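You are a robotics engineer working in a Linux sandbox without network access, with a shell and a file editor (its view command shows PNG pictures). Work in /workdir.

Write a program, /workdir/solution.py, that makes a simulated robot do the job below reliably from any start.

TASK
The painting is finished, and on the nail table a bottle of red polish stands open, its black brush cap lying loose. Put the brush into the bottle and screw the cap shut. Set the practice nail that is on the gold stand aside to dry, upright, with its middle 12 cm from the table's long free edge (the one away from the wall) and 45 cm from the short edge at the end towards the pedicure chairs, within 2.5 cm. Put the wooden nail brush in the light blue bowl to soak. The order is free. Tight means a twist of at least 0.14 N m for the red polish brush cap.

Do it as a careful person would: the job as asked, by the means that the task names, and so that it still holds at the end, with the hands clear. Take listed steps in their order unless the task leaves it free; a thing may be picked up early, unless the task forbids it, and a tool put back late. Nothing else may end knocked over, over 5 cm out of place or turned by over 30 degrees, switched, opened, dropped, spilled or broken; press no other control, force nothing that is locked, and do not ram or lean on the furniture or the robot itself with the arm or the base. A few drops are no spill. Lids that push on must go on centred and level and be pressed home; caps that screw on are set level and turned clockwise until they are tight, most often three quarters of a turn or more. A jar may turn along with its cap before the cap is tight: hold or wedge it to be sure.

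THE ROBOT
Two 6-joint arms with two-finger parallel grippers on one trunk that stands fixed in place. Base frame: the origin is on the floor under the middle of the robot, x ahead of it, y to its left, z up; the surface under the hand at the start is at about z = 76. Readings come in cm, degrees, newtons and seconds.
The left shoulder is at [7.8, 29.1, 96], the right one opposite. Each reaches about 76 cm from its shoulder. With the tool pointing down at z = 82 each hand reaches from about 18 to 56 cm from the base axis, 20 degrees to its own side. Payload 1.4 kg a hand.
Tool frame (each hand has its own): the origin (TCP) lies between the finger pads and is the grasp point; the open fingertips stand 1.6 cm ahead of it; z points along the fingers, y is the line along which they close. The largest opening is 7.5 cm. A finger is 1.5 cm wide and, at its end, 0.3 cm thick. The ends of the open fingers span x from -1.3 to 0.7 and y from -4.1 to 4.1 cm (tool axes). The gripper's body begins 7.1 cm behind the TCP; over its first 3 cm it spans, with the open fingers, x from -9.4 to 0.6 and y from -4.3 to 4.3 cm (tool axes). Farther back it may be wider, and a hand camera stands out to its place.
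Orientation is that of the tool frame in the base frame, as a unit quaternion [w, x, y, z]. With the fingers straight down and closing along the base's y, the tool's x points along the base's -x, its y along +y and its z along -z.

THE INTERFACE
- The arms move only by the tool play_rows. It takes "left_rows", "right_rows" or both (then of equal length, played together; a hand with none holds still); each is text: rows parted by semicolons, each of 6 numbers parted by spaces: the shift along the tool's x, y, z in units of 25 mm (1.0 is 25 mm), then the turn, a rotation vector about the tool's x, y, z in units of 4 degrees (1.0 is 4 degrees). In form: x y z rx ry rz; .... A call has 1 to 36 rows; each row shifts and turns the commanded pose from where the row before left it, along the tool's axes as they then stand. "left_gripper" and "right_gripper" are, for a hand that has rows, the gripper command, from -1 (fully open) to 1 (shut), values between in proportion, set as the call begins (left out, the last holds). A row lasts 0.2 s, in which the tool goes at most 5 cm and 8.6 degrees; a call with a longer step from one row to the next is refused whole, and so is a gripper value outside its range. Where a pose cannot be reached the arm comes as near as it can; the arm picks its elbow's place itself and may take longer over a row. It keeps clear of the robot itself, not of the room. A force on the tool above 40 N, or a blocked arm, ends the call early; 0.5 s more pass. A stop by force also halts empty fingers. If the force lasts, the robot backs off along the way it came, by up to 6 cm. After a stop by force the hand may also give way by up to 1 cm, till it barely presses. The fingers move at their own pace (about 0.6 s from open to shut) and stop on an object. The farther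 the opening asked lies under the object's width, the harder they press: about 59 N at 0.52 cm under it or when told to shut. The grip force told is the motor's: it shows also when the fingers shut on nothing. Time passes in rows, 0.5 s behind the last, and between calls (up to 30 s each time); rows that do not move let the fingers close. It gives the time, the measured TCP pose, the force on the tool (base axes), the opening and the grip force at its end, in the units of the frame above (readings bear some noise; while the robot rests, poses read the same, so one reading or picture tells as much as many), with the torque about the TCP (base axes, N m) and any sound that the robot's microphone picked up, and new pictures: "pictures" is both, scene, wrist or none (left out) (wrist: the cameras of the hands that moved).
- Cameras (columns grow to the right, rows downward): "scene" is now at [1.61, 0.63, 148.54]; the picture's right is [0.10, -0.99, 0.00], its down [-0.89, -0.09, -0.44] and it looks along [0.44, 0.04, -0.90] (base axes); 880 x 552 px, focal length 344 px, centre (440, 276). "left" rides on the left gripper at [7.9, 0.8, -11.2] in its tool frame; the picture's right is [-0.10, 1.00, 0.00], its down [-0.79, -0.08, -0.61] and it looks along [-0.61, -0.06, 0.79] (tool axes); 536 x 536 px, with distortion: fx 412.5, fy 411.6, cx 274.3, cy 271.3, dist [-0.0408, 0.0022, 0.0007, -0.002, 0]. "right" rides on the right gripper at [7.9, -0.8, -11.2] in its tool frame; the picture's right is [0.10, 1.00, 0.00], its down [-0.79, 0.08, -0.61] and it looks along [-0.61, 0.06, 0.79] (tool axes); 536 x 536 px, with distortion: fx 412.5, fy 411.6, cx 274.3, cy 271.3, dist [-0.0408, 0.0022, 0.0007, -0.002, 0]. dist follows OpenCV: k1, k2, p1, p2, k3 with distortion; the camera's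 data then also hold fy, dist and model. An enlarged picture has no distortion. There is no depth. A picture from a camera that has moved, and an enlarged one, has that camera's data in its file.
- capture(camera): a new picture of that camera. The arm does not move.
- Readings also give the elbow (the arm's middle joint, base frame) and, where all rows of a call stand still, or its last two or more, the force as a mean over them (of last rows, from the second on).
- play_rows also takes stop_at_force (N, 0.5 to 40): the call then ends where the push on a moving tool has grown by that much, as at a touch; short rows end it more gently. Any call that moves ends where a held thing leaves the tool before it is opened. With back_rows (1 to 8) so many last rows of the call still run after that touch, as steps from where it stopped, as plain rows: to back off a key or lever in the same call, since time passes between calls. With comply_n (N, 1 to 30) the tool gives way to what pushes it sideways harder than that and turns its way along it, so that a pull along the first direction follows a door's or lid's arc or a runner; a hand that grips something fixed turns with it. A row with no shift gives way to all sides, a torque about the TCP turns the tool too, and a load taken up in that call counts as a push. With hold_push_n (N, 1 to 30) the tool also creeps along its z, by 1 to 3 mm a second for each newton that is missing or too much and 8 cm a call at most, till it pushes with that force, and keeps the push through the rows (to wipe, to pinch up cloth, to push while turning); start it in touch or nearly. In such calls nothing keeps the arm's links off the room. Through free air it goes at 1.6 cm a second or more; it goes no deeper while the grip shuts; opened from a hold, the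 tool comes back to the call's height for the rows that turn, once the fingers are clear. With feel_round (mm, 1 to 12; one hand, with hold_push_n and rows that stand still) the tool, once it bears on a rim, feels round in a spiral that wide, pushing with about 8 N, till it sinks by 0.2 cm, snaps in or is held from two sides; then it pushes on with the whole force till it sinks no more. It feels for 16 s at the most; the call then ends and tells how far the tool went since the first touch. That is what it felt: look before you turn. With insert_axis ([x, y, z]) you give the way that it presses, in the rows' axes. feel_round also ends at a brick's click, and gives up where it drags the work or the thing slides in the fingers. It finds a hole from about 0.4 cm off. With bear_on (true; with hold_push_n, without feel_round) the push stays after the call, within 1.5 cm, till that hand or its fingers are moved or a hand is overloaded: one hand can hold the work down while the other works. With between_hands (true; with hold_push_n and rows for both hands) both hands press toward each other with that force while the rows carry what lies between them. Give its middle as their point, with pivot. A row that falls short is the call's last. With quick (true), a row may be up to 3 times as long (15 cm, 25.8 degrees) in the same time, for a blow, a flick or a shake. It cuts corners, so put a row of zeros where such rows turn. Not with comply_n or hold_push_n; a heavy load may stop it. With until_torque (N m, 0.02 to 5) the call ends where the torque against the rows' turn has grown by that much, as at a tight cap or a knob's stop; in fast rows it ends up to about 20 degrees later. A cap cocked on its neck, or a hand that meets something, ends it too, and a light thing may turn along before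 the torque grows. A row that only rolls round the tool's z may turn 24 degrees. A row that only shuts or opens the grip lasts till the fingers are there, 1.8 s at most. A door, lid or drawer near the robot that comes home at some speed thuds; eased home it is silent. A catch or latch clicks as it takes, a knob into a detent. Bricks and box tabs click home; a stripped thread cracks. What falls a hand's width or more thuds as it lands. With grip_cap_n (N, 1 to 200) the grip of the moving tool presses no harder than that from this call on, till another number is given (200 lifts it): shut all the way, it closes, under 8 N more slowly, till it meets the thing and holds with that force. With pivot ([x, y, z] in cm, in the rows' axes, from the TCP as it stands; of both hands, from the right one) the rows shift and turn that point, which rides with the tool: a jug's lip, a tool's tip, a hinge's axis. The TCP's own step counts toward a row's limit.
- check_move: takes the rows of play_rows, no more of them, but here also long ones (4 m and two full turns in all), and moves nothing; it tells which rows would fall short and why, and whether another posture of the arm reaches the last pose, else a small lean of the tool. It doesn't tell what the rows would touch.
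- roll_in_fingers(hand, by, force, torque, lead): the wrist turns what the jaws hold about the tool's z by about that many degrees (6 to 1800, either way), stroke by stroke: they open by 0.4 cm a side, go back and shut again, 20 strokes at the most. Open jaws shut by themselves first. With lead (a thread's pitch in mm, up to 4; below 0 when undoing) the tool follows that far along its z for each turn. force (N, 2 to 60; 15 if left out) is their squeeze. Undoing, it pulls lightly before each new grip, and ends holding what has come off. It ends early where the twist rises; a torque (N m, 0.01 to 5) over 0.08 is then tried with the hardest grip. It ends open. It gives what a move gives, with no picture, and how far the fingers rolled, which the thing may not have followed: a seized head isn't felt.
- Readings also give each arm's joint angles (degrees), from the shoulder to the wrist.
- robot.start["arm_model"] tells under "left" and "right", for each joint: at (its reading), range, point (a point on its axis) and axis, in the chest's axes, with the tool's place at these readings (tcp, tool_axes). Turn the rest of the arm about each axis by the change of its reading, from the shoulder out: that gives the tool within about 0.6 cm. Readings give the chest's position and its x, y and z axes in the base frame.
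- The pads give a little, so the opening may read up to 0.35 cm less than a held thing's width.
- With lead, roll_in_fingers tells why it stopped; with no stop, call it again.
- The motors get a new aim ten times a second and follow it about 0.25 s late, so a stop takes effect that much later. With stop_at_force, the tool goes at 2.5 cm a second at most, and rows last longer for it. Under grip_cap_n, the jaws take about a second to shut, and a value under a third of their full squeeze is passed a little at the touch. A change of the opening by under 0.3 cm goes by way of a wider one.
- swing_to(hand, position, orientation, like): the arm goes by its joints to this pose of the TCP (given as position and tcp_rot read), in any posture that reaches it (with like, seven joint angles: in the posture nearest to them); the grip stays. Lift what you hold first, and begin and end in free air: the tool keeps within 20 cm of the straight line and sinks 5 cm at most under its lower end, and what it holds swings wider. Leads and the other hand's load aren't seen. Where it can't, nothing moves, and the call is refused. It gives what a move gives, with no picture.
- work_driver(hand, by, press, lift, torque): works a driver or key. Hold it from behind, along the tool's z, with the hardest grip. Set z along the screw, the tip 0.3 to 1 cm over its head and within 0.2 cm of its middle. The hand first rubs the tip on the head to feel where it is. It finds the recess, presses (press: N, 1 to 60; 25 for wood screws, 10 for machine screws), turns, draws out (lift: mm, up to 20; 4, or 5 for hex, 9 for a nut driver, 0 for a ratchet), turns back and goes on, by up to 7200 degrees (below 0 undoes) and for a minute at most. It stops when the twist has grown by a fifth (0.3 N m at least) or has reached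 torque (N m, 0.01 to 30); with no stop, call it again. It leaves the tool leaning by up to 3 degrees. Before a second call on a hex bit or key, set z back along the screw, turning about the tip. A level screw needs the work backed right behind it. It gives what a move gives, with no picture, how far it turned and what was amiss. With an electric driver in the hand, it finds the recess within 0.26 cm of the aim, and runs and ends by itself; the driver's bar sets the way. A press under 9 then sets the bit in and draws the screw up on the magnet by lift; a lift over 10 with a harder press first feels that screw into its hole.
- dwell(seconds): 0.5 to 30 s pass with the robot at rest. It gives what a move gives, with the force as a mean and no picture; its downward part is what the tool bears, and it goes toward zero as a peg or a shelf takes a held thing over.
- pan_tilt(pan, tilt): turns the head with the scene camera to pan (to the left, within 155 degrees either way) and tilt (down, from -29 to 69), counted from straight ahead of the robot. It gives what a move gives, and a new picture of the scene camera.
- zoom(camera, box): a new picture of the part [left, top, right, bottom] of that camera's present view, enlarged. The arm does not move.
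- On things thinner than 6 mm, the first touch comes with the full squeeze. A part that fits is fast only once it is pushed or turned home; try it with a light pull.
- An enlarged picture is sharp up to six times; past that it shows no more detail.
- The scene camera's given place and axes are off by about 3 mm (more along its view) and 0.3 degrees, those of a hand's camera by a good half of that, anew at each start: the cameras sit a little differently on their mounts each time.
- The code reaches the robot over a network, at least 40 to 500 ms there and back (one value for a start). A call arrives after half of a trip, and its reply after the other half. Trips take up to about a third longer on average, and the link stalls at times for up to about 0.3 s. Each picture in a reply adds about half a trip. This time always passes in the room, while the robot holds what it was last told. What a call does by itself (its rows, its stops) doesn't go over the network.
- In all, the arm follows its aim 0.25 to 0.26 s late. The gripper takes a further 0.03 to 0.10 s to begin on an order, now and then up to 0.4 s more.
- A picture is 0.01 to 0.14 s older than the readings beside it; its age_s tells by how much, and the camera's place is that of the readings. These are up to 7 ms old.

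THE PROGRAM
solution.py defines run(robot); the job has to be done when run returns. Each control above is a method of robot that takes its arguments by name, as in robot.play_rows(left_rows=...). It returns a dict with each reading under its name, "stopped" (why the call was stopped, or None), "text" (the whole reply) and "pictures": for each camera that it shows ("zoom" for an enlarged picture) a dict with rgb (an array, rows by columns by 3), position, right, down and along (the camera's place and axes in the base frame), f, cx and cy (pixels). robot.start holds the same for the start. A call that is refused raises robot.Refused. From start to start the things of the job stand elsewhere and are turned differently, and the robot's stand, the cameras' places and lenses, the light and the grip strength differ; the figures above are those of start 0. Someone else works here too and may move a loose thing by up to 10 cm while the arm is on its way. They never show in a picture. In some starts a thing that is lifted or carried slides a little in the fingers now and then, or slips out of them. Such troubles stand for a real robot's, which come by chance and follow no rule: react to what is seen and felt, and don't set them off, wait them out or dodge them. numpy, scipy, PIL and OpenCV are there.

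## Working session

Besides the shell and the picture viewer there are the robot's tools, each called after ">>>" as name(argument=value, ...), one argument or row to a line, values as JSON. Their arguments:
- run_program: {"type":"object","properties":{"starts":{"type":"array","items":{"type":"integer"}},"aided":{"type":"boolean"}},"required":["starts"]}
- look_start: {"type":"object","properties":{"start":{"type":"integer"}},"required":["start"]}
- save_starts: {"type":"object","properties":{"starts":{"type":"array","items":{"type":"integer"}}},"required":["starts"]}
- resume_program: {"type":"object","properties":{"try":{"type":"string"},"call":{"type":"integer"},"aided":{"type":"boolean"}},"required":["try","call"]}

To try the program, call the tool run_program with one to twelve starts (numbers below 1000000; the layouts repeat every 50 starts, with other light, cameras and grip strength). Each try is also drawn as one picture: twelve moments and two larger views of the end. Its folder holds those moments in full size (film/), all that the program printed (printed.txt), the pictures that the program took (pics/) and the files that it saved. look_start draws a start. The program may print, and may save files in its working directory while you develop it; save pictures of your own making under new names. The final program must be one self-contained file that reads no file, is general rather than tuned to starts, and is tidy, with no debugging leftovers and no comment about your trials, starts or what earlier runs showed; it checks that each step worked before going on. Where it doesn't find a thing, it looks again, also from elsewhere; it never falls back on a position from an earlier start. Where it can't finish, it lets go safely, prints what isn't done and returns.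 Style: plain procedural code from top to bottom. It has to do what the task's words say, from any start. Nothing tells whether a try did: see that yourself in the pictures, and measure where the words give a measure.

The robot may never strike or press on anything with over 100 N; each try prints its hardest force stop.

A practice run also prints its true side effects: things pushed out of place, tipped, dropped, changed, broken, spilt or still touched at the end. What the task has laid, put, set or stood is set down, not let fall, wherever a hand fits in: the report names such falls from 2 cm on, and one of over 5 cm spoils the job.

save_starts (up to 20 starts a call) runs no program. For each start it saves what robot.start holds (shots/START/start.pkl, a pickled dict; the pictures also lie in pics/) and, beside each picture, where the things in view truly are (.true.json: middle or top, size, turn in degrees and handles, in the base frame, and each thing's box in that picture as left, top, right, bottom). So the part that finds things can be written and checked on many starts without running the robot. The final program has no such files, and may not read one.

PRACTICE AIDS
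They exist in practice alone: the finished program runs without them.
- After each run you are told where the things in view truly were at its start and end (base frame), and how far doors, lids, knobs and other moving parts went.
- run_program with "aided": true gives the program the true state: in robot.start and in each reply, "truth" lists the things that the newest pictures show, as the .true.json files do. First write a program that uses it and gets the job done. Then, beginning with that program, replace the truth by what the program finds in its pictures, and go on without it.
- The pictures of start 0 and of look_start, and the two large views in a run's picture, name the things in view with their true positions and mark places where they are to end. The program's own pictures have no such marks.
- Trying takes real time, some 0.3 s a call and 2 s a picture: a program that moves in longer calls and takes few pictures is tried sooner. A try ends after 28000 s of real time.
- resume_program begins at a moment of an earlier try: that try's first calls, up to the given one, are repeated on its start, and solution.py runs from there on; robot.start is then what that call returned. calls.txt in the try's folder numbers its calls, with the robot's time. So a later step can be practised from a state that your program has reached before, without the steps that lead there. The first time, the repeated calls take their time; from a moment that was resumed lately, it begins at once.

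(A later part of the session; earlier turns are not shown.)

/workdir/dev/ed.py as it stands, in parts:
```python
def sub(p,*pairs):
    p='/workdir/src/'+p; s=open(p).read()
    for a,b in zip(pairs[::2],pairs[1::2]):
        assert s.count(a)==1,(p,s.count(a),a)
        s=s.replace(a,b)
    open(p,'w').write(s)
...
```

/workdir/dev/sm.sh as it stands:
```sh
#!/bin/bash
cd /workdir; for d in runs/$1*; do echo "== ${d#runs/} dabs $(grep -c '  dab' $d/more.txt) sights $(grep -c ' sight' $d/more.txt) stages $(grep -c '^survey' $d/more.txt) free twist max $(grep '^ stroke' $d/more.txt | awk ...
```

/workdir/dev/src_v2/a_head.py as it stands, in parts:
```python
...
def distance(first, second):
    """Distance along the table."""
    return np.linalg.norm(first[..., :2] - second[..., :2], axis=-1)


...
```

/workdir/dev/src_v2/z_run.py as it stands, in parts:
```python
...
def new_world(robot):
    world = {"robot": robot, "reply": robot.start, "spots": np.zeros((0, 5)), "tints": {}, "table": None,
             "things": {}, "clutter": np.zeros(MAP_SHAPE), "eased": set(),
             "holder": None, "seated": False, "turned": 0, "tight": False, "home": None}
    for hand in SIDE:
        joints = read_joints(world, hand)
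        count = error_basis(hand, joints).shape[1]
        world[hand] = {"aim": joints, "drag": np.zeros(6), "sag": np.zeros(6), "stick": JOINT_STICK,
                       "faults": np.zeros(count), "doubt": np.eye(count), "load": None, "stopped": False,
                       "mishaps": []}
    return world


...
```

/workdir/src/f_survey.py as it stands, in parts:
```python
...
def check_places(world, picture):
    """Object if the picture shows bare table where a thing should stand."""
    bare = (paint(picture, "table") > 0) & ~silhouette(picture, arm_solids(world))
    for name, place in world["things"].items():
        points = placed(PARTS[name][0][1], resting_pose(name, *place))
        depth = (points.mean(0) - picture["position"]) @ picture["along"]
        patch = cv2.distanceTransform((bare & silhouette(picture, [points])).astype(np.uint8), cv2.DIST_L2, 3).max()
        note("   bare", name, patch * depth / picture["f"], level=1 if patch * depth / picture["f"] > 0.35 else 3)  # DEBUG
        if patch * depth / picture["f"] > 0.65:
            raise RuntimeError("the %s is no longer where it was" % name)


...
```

View /workdir/runs/048_start1020/film.png

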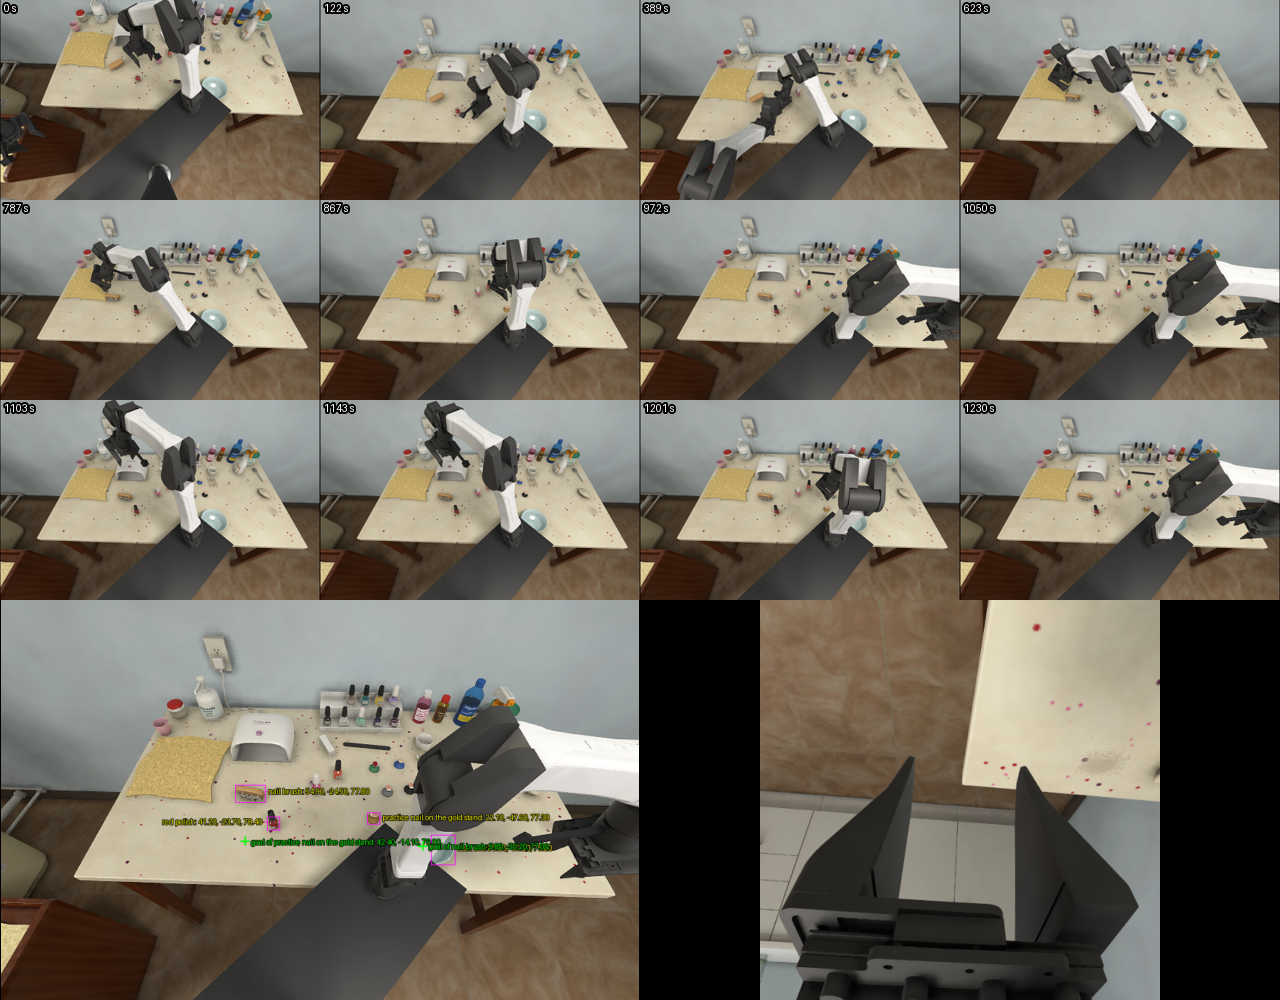

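```bash
cd /workdir; cat > /tmp/ed6.py <<'EOF'
exec(open('/workdir/dev/ed.py').read())
sub('f_survey.py','''    """Object if the picture shows bare table where a thing should stand."""''',
'''    """Object if the picture shows bare table where a thing should stand, unless that has proved a false alarm."""''',
'''        if patch * depth / picture["f"] > 0.65:
''','''        if patch * depth / picture["f"] > 0.65 and all(distance(place, old) > 0.6 for old in world["doubted"]):
            world["doubted"].append(place)
''')
sub('z_run.py','"eased": set(),','"eased": set(), "doubted": [],','40, 7','45, 9')
EOF
python3 /tmp/ed6.py; dev/mk.sh; grep -h "grip stand" runs/048*/log.txt; grep -h "   bare" runs/04[68]*/log.txt | awk '{print $2,$3,$4}' | sort | uniq -c | sort -k2 | awk '{printf "%s %s %s %s; ",$1,$2,$3,$4}'; dev/sm.sh 048 | grep ==
```

```text
 grip stand 3.59 [0.12 -0.07 -0.09] [-3.9, 2.0, 3.8]
 grip stand 3.59 [0.18 0.12 0.01] [-1.3, 0.0, 2.0]
 grip stand 3.45 [0.15 0.16 0.15] [-3.7, -2.2, 4.1]
 grip stand 3.50 [0.32 -0.2 0.07] [-4.4, -1.5, 3.9]
 grip stand 3.49 [0.19 0.18 -0.04] [-2.4, -0.8, 3.5]
 grip stand 3.56 [0.19 -0.07 -0.12] [-1.3, 1.0, 1.6]
 grip stand 3.61 [0.12 -0.27 0.05] [-0.4, 0.7, 3.0]
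 grip stand 3.65 [0.08 0.01 0.06] [-0.6, -0.1, 11.3]
 grip stand 3.53 [0.18 0.16 0.12] [-4.7, -0.3, 4.0]
 grip stand 3.60 [0.2 -0.14 0.07] [-5.2, 5.2, 3.8]
 grip stand 3.63 [0.2 0.01 0.08] [-3.5, 0.1, 3.8]
 grip stand 3.51 [0.23 0.17 -0.02] [-0.9, -0.5, 1.9]
1 bottle 1.28 ; 1 bowl 0.42 ; 1 bowl 1.82 ; 1 bowl 4.06 ; 1 brush 0.54 ; 1 brush 0.63 ; 14 brush 0.66 ; 1 brush 0.72 ; 1 brush 1.31 ; 1 brush 1.33 ; 1 brush 1.39 ; 1 brush 1.76 ; 1 brush 1.95 ; 1 cap 0.36 ; 1 stand 0.38 ; 1 stand 0.41 ; 1 stand 0.77 ; == 048_start1013 dabs 5 sights 3 stages 7 free twist max 0.1
== 048_start1014 dabs 13 sights 4 stages 9 free twist max 0.11
== 048_start1015 dabs 5 sights 3 stages 7 free twist max 0.1
== 048_start1016 dabs 4 sights 3 stages 8 free twist max 0.11
== 048_start1017 dabs 3 sights 3 stages 7 free twist max 0.09
== 048_start1018 dabs 4 sights 3 stages 7 free twist max 0.09
== 048_start1019 dabs 9 sights 4 stages 10 free twist max 0.09
== 048_start1020 dabs 23 sights 5 stages 20 free twist max 0.11
== 048_start1021 dabs 12 sights 4 stages 7 free twist max 0.11
== 048_start1060 dabs 5 sights 3 stages 8 free twist max 0.1
== 048_start1061 dabs 4 sights 3 stages 10 free twist max 0.08
== 048_start1062 dabs 8 sights 3 stages 7 free twist max 0.11
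```

>>> run_program(
  starts=[1020,1022,1023,1024,1025,1026,1027,1028,1029,1030,1031,1032],
)

```text
start 1020: the program ran to its end; ended at 1682 s after 819 calls; force stops 0; side effects: none; picture: runs/049_start1020/film.png
truly, at the start (base frame, cm): red polish middle [40.7, -24.2, 78.4], turned -141.0 degrees; nail table top [41.0, -51.6, 76.0], turned -45.0 degrees; nail brush middle [57.5, -20.6, 77.7], turned 83.0 degrees; soak bowl middle [5.8, -50.2, 78.8], turned -149.0 degrees; pink polish brush cap middle [42.4, -42.4, 80.2], turned -135.0 degrees; pink polish middle [42.4, -42.4, 78.4], turned -135.0 degrees; red polish brush cap middle [24.9, -39.2, 77.1], turned -45.0 degrees; coral polish brush cap middle [41.7, -51.6, 80.2], turned -115.0 degrees; coral polish middle [41.7, -51.6, 78.4], turned -115.0 degrees; white buffer block middle [54.4, -58.7, 77.2], turned -20.0 degrees; nail lamp middle [70.7, -42.4, 80.8], turned -45.0 degrees; practice nail on the black stand middle [21.1, -65.0, 77.3], turned -45.0 degrees; practice nail on the blue stand middle [30.4, -71.4, 77.3], turned -45.0 degrees
truly, at the end (base frame, cm): red polish middle [41.1, -23.8, 78.4], turned -147.0 degrees; nail table top [41.0, -51.6, 76.0], turned -45.0 degrees; nail brush middle [5.8, -50.1, 79.4], turned -24.0 degrees; soak bowl middle [5.8, -50.2, 78.8], turned -149.0 degrees
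truly, parts that move: sanitiser spray trigger turns from 0 (shut) to 20 (open) degrees: -0 at the start, -0 to -0 on the way, -0 at the end; nail lamp key slides from 0 (shut) to 2 (open) mm: -0 at the start, -0 to -0 on the way, -0 at the end; massage lotion pump slides from 0 (shut) to 13 (open) mm: -0 at the start, -0 to -0 on the way, -0 at the end; dial turns from 0 (shut) to 355 (open) degrees: 0 at the start, 0 to 0 on the way, 0 at the end
The cap is tight after 375 degrees, at 0.66 N m.
Setback in putting the nail brush in the bowl: the right arm stopped short (stopped in row 9 (right hand): the held thing left the tool).
Setback in setting the practice nail aside: the fingers have not got hold of the stand.
Setback in setting the practice nail aside: the stand is not found.
Setback in setting the practice nail aside: the fingers have not got hold of the stand.
Setback in setting the practice nail aside: the stand is not found.
Setback in setting the practice nail aside: the stand is not found.
Setback in setting the practice nail aside: the stand is not found.
Setback in setting the practice nail aside: the stand is not found.
Setback in setting the practice nail aside: the stand is not where it was seen.
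Setback in setting the practice nail aside: the stand is not found.
Setback in setting the practice nail aside: the stand is not found.
Not done: setting the practice nail aside.

start 1022: the program ran to its end; ended at 436 s after 287 calls; force stops 0; side effects: none; picture: runs/049_start1022/film.png
truly, at the start (base frame, cm): red polish middle [41.1, 11.1, 78.4], turned 80.0 degrees; practice nail on the gold stand middle [57.3, -1.7, 77.3], turned 166.0 degrees; nail table top [65.5, -2.5, 76.0], turned 0.0 degrees; nail brush middle [63.9, 26.8, 77.7], turned -158.0 degrees; soak bowl middle [44.6, -18.2, 78.8], turned -124.0 degrees; red polish brush cap middle [45.3, -5.1, 77.1], turned 0.0 degrees; pink polish brush cap middle [60.0, 5.0, 80.2], turned -90.0 degrees; pink polish middle [60.0, 5.0, 78.4], turned -90.0 degrees; practice nail on the grey stand middle [59.7, -18.5, 77.3], turned 0.0 degrees; coral polish brush cap middle [66.0, -2.0, 80.2], turned -70.0 degrees
truly, at the end (base frame, cm): red polish middle [41.0, 10.2, 78.4], turned 80.0 degrees; practice nail on the gold stand middle [39.9, 25.3, 77.3], turned -149.0 degrees; nail table top [65.5, -2.5, 76.0], turned 0.0 degrees; nail brush middle [45.1, -18.8, 79.2], turned 141.0 degrees; soak bowl middle [44.6, -18.2, 78.8], turned -124.0 degrees
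truly, parts that move: nail lamp key slides from 0 (shut) to 2 (open) mm: -0 at the start, -0 to -0 on the way, -0 at the end
The cap is tight after 372 degrees, at 0.61 N m.
All three jobs are done.

start 1023: the program ran to its end; ended at 550 s after 323 calls; force stops 0; side effects: none; picture: runs/049_start1023/film.png
truly, at the start (base frame, cm): red polish middle [46.3, 15.2, 78.4], turned 154.0 degrees; practice nail on the gold stand middle [61.3, -4.3, 77.3], turned -40.0 degrees; nail table top [70.5, -2.5, 76.0], turned 0.0 degrees; nail brush middle [61.6, 32.1, 77.7], turned 89.0 degrees; soak bowl middle [44.3, -26.1, 78.8], turned 82.0 degrees; red polish brush cap middle [50.3, -5.1, 77.1], turned 0.0 degrees; pink polish brush cap middle [65.0, 5.0, 80.2], turned -90.0 degrees; pink polish middle [65.0, 5.0, 78.4], turned -90.0 degrees
truly, at the end (base frame, cm): red polish middle [45.7, 14.9, 78.4], turned 137.0 degrees; practice nail on the gold stand middle [45.2, 25.6, 77.3], turned -89.0 degrees; nail table top [70.5, -2.5, 76.0], turned 0.0 degrees; nail brush middle [44.3, -25.9, 79.4], turned 9.0 degrees; soak bowl middle [44.3, -26.1, 78.8], turned 82.0 degrees
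truly, parts that move: nail lamp key slides from 0 (shut) to 2 (open) mm: -0 at the start, -0 to -0 on the way, -0 at the end; massage lotion pump slides from 0 (shut) to 13 (open) mm: -0 at the start, -0 to -0 on the way, -0 at the end
The cap is tight after 385 degrees, at 0.59 N m.
All three jobs are done.

start 1024: the program ran to its end; ended at 567 s after 377 calls; force stops 0; side effects: none; picture: runs/049_start1024/film.png
truly, at the start (base frame, cm): red polish middle [58.7, 18.3, 78.4], turned -118.0 degrees; practice nail on the gold stand middle [59.9, -5.8, 77.3], turned -40.0 degrees; nail brush middle [66.7, 12.9, 77.7], turned 109.0 degrees; soak bowl middle [47.4, -23.0, 78.8], turned 46.0 degrees; red polish brush cap middle [50.3, -10.1, 77.1], turned 0.0 degrees; pink polish brush cap middle [65.0, 0.0, 80.2], turned -90.0 degrees
truly, at the end (base frame, cm): red polish middle [59.9, 17.9, 78.4], turned -94.0 degrees; practice nail on the gold stand middle [45.0, 18.7, 77.3], turned -4.0 degrees; nail table top [70.5, -7.5, 76.0], turned 0.0 degrees; nail brush middle [47.3, -23.1, 79.4], turned -87.0 degrees; soak bowl middle [47.4, -23.0, 78.8], turned 46.0 degrees
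truly, parts that move: nail lamp key slides from 0 (shut) to 2 (open) mm: -0 at the start, -0 to -0 on the way, -0 at the end
The cap is tight after 380 degrees, at 0.61 N m.
All three jobs are done.

start 1025: the program ran to its end; ended at 484 s after 294 calls; force stops 0; side effects: none; picture: runs/049_start1025/film.png
truly, at the start (base frame, cm): red polish middle [34.3, 1.4, 78.4], turned -25.0 degrees; practice nail on the gold stand middle [51.5, -7.3, 77.3], turned -88.0 degrees; nail table top [60.5, -7.5, 76.0], turned 0.0 degrees; nail brush middle [41.1, 13.1, 77.7], turned 96.0 degrees; soak bowl middle [42.0, -30.2, 78.8], turned 7.0 degrees; red polish brush cap middle [40.3, -10.1, 77.1], turned 0.0 degrees; pink polish brush cap middle [55.0, 0.0, 80.2], turned -90.0 degrees; pink polish middle [55.0, 0.0, 78.4], turned -90.0 degrees; coral polish brush cap middle [61.0, -7.0, 80.2], turned -70.0 degrees; practice nail on the grey stand middle [54.7, -23.5, 77.3], turned 0.0 degrees; coral polish middle [61.0, -7.0, 78.4], turned -70.0 degrees; practice nail on the black stand middle [55.9, -31.0, 77.3], turned 0.0 degrees
truly, at the end (base frame, cm): red polish middle [35.0, 2.0, 78.4], turned -38.0 degrees; practice nail on the gold stand middle [35.1, 19.8, 77.3], turned -59.0 degrees; nail table top [60.5, -7.5, 76.0], turned 0.0 degrees; nail brush middle [42.0, -30.2, 79.4], turned -8.0 degrees; soak bowl middle [42.0, -30.2, 78.8], turned 7.0 degrees
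truly, parts that move: nail lamp key slides from 0 (shut) to 2 (open) mm: -0 at the start, -0 to -0 on the way, -0 at the end
The cap is tight after 392 degrees, at 0.62 N m.
All three jobs are done.

start 1026: the program ran to its end; ended at 519 s after 315 calls; force stops 0; side effects: none; picture: runs/049_start1026/film.png
truly, at the start (base frame, cm): red polish middle [44.7, 10.0, 78.4], turned -17.0 degrees; practice nail on the gold stand middle [62.5, -0.9, 77.3], turned 23.0 degrees; nail table top [70.5, -2.5, 76.0], turned 0.0 degrees; nail brush middle [55.2, 20.6, 77.7], turned -166.0 degrees; soak bowl middle [45.6, -25.3, 78.8], turned -78.0 degrees; red polish brush cap middle [50.3, -5.1, 77.1], turned 0.0 degrees; pink polish brush cap middle [65.0, 5.0, 80.2], turned -90.0 degrees; pink polish middle [65.0, 5.0, 78.4], turned -90.0 degrees
truly, at the end (base frame, cm): red polish middle [45.3, 10.3, 78.4], turned -16.0 degrees; practice nail on the gold stand middle [44.8, 25.0, 77.3], turned 34.0 degrees; nail table top [70.5, -2.5, 76.0], turned 0.0 degrees; nail brush middle [45.8, -25.2, 79.3], turned 178.0 degrees; soak bowl middle [45.6, -25.3, 78.8], turned -78.0 degrees
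truly, parts that move: nail lamp key slides from 0 (shut) to 2 (open) mm: -0 at the start, -0 to -0 on the way, -0 at the end
The cap is tight after 367 degrees, at 0.56 N m.
All three jobs are done.

start 1027: the program ran to its end; ended at 599 s after 387 calls; force stops 0; side effects: none; picture: runs/049_start1027/film.png
truly, at the start (base frame, cm): red polish middle [54.4, 0.4, 78.4], turned -94.0 degrees; practice nail on the gold stand middle [62.0, -19.1, 77.3], turned -59.0 degrees; nail table top [65.5, -12.5, 76.0], turned 0.0 degrees; nail brush middle [49.3, 17.7, 77.7], turned -178.0 degrees; soak bowl middle [41.2, -25.2, 78.8], turned -37.0 degrees; red polish brush cap middle [45.3, -15.1, 77.1], turned 0.0 degrees; pink polish brush cap middle [60.0, -5.0, 80.2], turned -90.0 degrees; pink polish middle [60.0, -5.0, 78.4], turned -90.0 degrees; coral polish brush cap middle [66.0, -12.0, 80.2], turned -70.0 degrees; practice nail on the grey stand middle [59.7, -28.5, 77.3], turned 0.0 degrees; coral polish middle [66.0, -12.0, 78.4], turned -70.0 degrees
truly, at the end (base frame, cm): red polish middle [54.8, 0.5, 78.4], turned -99.0 degrees; practice nail on the gold stand middle [40.2, 15.0, 77.3], turned -70.0 degrees; nail table top [65.5, -12.5, 76.0], turned 0.0 degrees; nail brush middle [41.1, -25.0, 79.4], turned -1.0 degrees; soak bowl middle [41.2, -25.2, 78.8], turned -37.0 degrees
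truly, parts that move: nail lamp key slides from 0 (shut) to 2 (open) mm: -0 at the start, -0 to -0 on the way, -0 at the end; massage lotion pump slides from 0 (shut) to 13 (open) mm: -0 at the start, -0 to -0 on the way, -0 at the end
The cap is tight after 372 degrees, at 0.68 N m.
Setback in putting the nail brush in the bowl: the brush is no longer where it was.
All three jobs are done.

start 1028: the program ran to its end; ended at 503 s after 319 calls; force stops 0; side effects: none; picture: runs/049_start1028/film.png
truly, at the start (base frame, cm): red polish middle [33.9, -6.3, 78.4], turned 85.0 degrees; practice nail on the gold stand middle [55.9, -21.6, 77.3], turned -172.0 degrees; nail table top [60.5, -12.5, 76.0], turned 0.0 degrees; nail brush middle [63.1, -3.1, 77.7], turned -10.0 degrees; soak bowl middle [40.2, -39.6, 78.8], turned -28.0 degrees; red polish brush cap middle [40.3, -15.1, 77.1], turned 0.0 degrees; practice nail on the grey stand middle [54.7, -28.5, 77.3], turned 0.0 degrees; pink polish brush cap middle [55.0, -5.0, 80.2], turned -90.0 degrees; practice nail on the black stand middle [55.9, -36.0, 77.3], turned 0.0 degrees; pink polish middle [55.0, -5.0, 78.4], turned -90.0 degrees; coral polish brush cap middle [61.0, -12.0, 80.2], turned -70.0 degrees; coral polish middle [61.0, -12.0, 78.4], turned -70.0 degrees; practice nail on the green stand middle [65.0, -25.0, 77.3], turned 0.0 degrees; practice nail on the blue stand middle [67.0, -34.0, 77.3], turned 0.0 degrees
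truly, at the end (base frame, cm): red polish middle [34.2, -5.7, 78.4], turned 79.0 degrees; practice nail on the gold stand middle [35.1, 14.6, 77.3], turned 154.0 degrees; nail table top [60.5, -12.5, 76.0], turned 0.0 degrees; nail brush middle [40.1, -39.7, 79.4], turned -59.0 degrees; soak bowl middle [40.2, -39.6, 78.8], turned -28.0 degrees
truly, parts that move: nail lamp key slides from 0 (shut) to 2 (open) mm: -0 at the start, -0 to -0 on the way, -0 at the end
The cap is tight after 382 degrees, at 0.59 N m.
Setback in putting the nail brush in the bowl: the brush is no longer where it was.
All three jobs are done.

start 1029: the program ran to its end; ended at 653 s after 421 calls; force stops 0; side effects: none; picture: runs/049_start1029/film.png
truly, at the start (base frame, cm): red polish middle [49.5, 12.0, 78.4], turned 73.0 degrees; practice nail on the gold stand middle [57.0, -15.4, 77.3], turned 97.0 degrees; nail table top [60.5, -7.5, 76.0], turned 0.0 degrees; nail brush middle [48.5, 25.3, 77.7], turned -29.0 degrees; soak bowl middle [35.3, -19.6, 78.8], turned 119.0 degrees; red polish brush cap middle [40.3, -10.1, 77.1], turned 0.0 degrees; pink polish brush cap middle [55.0, 0.0, 80.2], turned -90.0 degrees; pink polish middle [55.0, 0.0, 78.4], turned -90.0 degrees; coral polish brush cap middle [61.0, -7.0, 80.2], turned -70.0 degrees; coral polish middle [61.0, -7.0, 78.4], turned -70.0 degrees; practice nail on the black stand middle [55.9, -31.0, 77.3], turned 0.0 degrees
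truly, at the end (base frame, cm): red polish middle [49.8, 12.6, 78.4], turned 121.0 degrees; practice nail on the gold stand middle [35.3, 19.7, 77.3], turned 87.0 degrees; nail table top [60.5, -7.5, 76.0], turned 0.0 degrees; nail brush middle [32.8, -25.6, 79.3], turned -52.0 degrees; soak bowl middle [32.9, -25.6, 78.8], turned 117.0 degrees
truly, parts that move: nail lamp key slides from 0 (shut) to 2 (open) mm: -0 at the start, -0 to -0 on the way, -0 at the end
Setback in screwing the red polish shut: the bowl is no longer where it was.
The cap is tight after 370 degrees, at 0.68 N m.
All three jobs are done.

start 1030: the program ran to its end; ended at 538 s after 367 calls; force stops 0; side effects: none; picture: runs/049_start1030/film.png
truly, at the start (base frame, cm): red polish middle [35.4, 16.3, 78.4], turned -131.0 degrees; practice nail on the gold stand middle [63.5, -0.6, 77.3], turned 69.0 degrees; nail table top [65.8, 12.7, 76.0], turned 45.0 degrees; nail brush middle [50.4, 28.4, 77.7], turned -105.0 degrees; soak bowl middle [58.8, -24.5, 78.8], turned 44.0 degrees; pink polish brush cap middle [56.6, 14.1, 80.2], turned -45.0 degrees; pink polish middle [56.6, 14.1, 78.4], turned -45.0 degrees; red polish brush cap middle [53.3, -3.4, 77.1], turned 45.0 degrees; nail lamp middle [56.6, 42.4, 80.8], turned 45.0 degrees; yellow hand towel middle [28.7, 54.4, 76.3], its own corners [[28.3, 32.9, 76.3], [48.7, 52.5, 76.3], [29.5, 73.9, 76.3], [9.0, 54.3, 76.3]], 100% lying open; coral polish brush cap middle [65.8, 13.4, 80.2], turned -25.0 degrees; coral polish middle [65.8, 13.4, 78.4], turned -25.0 degrees
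truly, at the end (base frame, cm): red polish middle [35.6, 16.9, 78.4], turned -129.0 degrees; practice nail on the gold stand middle [27.9, 13.8, 77.3], turned 126.0 degrees; nail table top [65.8, 12.7, 76.0], turned 45.0 degrees; nail brush middle [59.3, -24.2, 79.5], turned -157.0 degrees; soak bowl middle [58.7, -24.4, 78.8], turned 40.0 degrees
truly, parts that move: nail lamp key slides from 0 (shut) to 2 (open) mm: -0 at the start, -0 to -0 on the way, -0 at the end; massage lotion pump slides from 0 (shut) to 13 (open) mm: -0 at the start, -0 to -0 on the way, -0 at the end; dial turns from 0 (shut) to 355 (open) degrees: 0 at the start, 0 to 0 on the way, 0 at the end
The cap is tight after 365 degrees, at 0.56 N m.
Setback in putting the nail brush in the bowl: the brush is no longer where it was.
Setback in putting the nail brush in the bowl: the right arm stopped short (stopped in row 9 (right hand): the held thing left the tool).
Setback in putting the nail brush in the bowl: the right arm stopped short (stopped in row 15 (right hand): the held thing left the tool).
All three jobs are done.

start 1031: the program ran to its end; ended at 574 s after 385 calls; force stops 0; side effects: none; picture: runs/049_start1031/film.png
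truly, at the start (base frame, cm): red polish middle [44.1, 15.6, 78.4], turned 165.0 degrees; practice nail on the gold stand middle [52.6, 5.2, 77.3], turned -75.0 degrees; nail table top [65.8, 12.7, 76.0], turned 45.0 degrees; nail brush middle [51.3, 21.6, 77.7], turned 86.0 degrees; soak bowl middle [61.4, -17.8, 78.8], turned 72.0 degrees; yellow hand towel middle [28.7, 54.4, 76.3], its own corners [[28.3, 32.9, 76.3], [48.7, 52.5, 76.3], [29.5, 73.9, 76.3], [9.1, 54.3, 76.3]], 100% lying open; lotion cup middle [32.5, 74.9, 78.5], turned 45.0 degrees; nail lamp key middle [53.7, 39.6, 85.9], slid to -0.0 (shut 0.0, open 0.2); massage lotion pump middle [51.0, 70.8, 91.6], slid to -0.0 (shut 0.0, open 1.3); red polish brush cap middle [53.3, -3.4, 77.1], turned 45.0 degrees; nail lamp middle [56.6, 42.4, 80.8], turned 45.0 degrees; pink polish brush cap middle [56.6, 14.1, 80.2], turned -45.0 degrees; massage lotion bottle middle [52.0, 71.8, 82.1], turned -45.0 degrees; nail lamp plug middle [60.4, 70.2, 96.0], turned -45.0 degrees; pink polish middle [56.6, 14.1, 78.4], turned -45.0 degrees; kitchen timer middle [41.7, 81.3, 77.7], turned -45.0 degrees
truly, at the end (base frame, cm): red polish middle [44.9, 16.2, 78.4], turned 121.0 degrees; practice nail on the gold stand middle [28.6, 13.8, 77.3], turned -39.0 degrees; nail table top [65.8, 12.7, 76.0], turned 45.0 degrees; nail brush middle [61.5, -17.4, 79.4], turned -13.0 degrees; soak bowl middle [61.4, -17.8, 78.8], turned 72.0 degrees
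truly, parts that move: nail lamp key slides from 0 (shut) to 2 (open) mm: -0 at the start, -0 to -0 on the way, -0 at the end; massage lotion pump slides from 0 (shut) to 13 (open) mm: -0 at the start, -0 to -0 on the way, -0 at the end
The cap is tight after 375 degrees, at 0.65 N m.
All three jobs are done.

start 1032: the program ran to its end; ended at 489 s after 284 calls; force stops 0; side effects: none; picture: runs/049_start1032/film.png
truly, at the start (base frame, cm): red polish middle [48.6, 17.9, 78.4], turned -27.0 degrees; practice nail on the gold stand middle [57.9, -12.4, 77.3], turned 179.0 degrees; nail table top [65.5, -7.5, 76.0], turned 0.0 degrees; nail brush middle [56.8, 10.1, 77.7], turned -154.0 degrees; soak bowl middle [39.4, -19.6, 78.8], turned 108.0 degrees; red polish brush cap middle [45.3, -10.1, 77.1], turned 0.0 degrees; pink polish brush cap middle [60.0, 0.0, 80.2], turned -90.0 degrees; practice nail on the grey stand middle [59.7, -23.5, 77.3], turned 0.0 degrees; pink polish middle [60.0, 0.0, 78.4], turned -90.0 degrees; coral polish brush cap middle [66.0, -7.0, 80.2], turned -70.0 degrees; coral polish middle [66.0, -7.0, 78.4], turned -70.0 degrees; practice nail on the black stand middle [60.9, -31.0, 77.3], turned 0.0 degrees
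truly, at the end (base frame, cm): red polish middle [49.1, 18.0, 78.4], turned -32.0 degrees; practice nail on the gold stand middle [39.5, 19.9, 77.3], turned -116.0 degrees; nail table top [65.5, -7.5, 76.0], turned 0.0 degrees; nail brush middle [39.3, -19.8, 79.4], turned 129.0 degrees; soak bowl middle [39.4, -19.6, 78.8], turned 108.0 degrees
truly, parts that move: nail lamp key slides from 0 (shut) to 2 (open) mm: -0 at the start, -0 to -0 on the way, -0 at the end
The cap is tight after 367 degrees, at 0.74 N m.
All three jobs are done.
```

```bash
cd /workdir; ls; ls runs | tail -15; wc -l src/*; ls runs/049_start1020; cat runs/049_start1020/printed.txt | head -60
```

```text
__pycache__
dev
pics
runs
shots
solution.py
src
start0
048_start1060
048_start1061
048_start1062
049_start1020
049_start1022
049_start1023
049_start1024
049_start1025
049_start1026
049_start1027
049_start1028
049_start1029
049_start1030
049_start1031
049_start1032
  236 src/a_head.py
  227 src/b_hand.py
  275 src/c_see.py
  110 src/d_map.py
   37 src/dbg.py
  207 src/e_plan.py
  188 src/f_survey.py
  457 src/g_work.py
   52 src/z_run.py
 1789 total
calls.txt
cap219.pkl
cap228.pkl
film
film.png
log.txt
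more.txt
pics
printed.txt
sight228.pkl
sight239.pkl
sight264.pkl
sight389.pkl
solution.py
trace.txt
world098.pkl
world1005.pkl
world1125.pkl
world1208.pkl
world1291.pkl
world1374.pkl
world1411.pkl
world1518.pkl
world1600.pkl
world1681.pkl
world195.pkl
world361.pkl
world647.pkl
world767.pkl
world848.pkl
world968.pkl
The cap is tight after 375 degrees, at 0.66 N m.
Setback in putting the nail brush in the bowl: the right arm stopped short (stopped in row 9 (right hand): the held thing left the tool).
Setback in setting the practice nail aside: the fingers have not got hold of the stand.
Setback in setting the practice nail aside: the stand is not found.
Setback in setting the practice nail aside: the fingers have not got hold of the stand.
Setback in setting the practice nail aside: the stand is not found.
Setback in setting the practice nail aside: the stand is not found.
Setback in setting the practice nail aside: the stand is not found.
Setback in setting the practice nail aside: the stand is not found.
Setback in setting the practice nail aside: the stand is not where it was seen.
Setback in setting the practice nail aside: the stand is not found.
Setback in setting the practice nail aside: the stand is not found.
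Not done: setting the practice nail aside.
```

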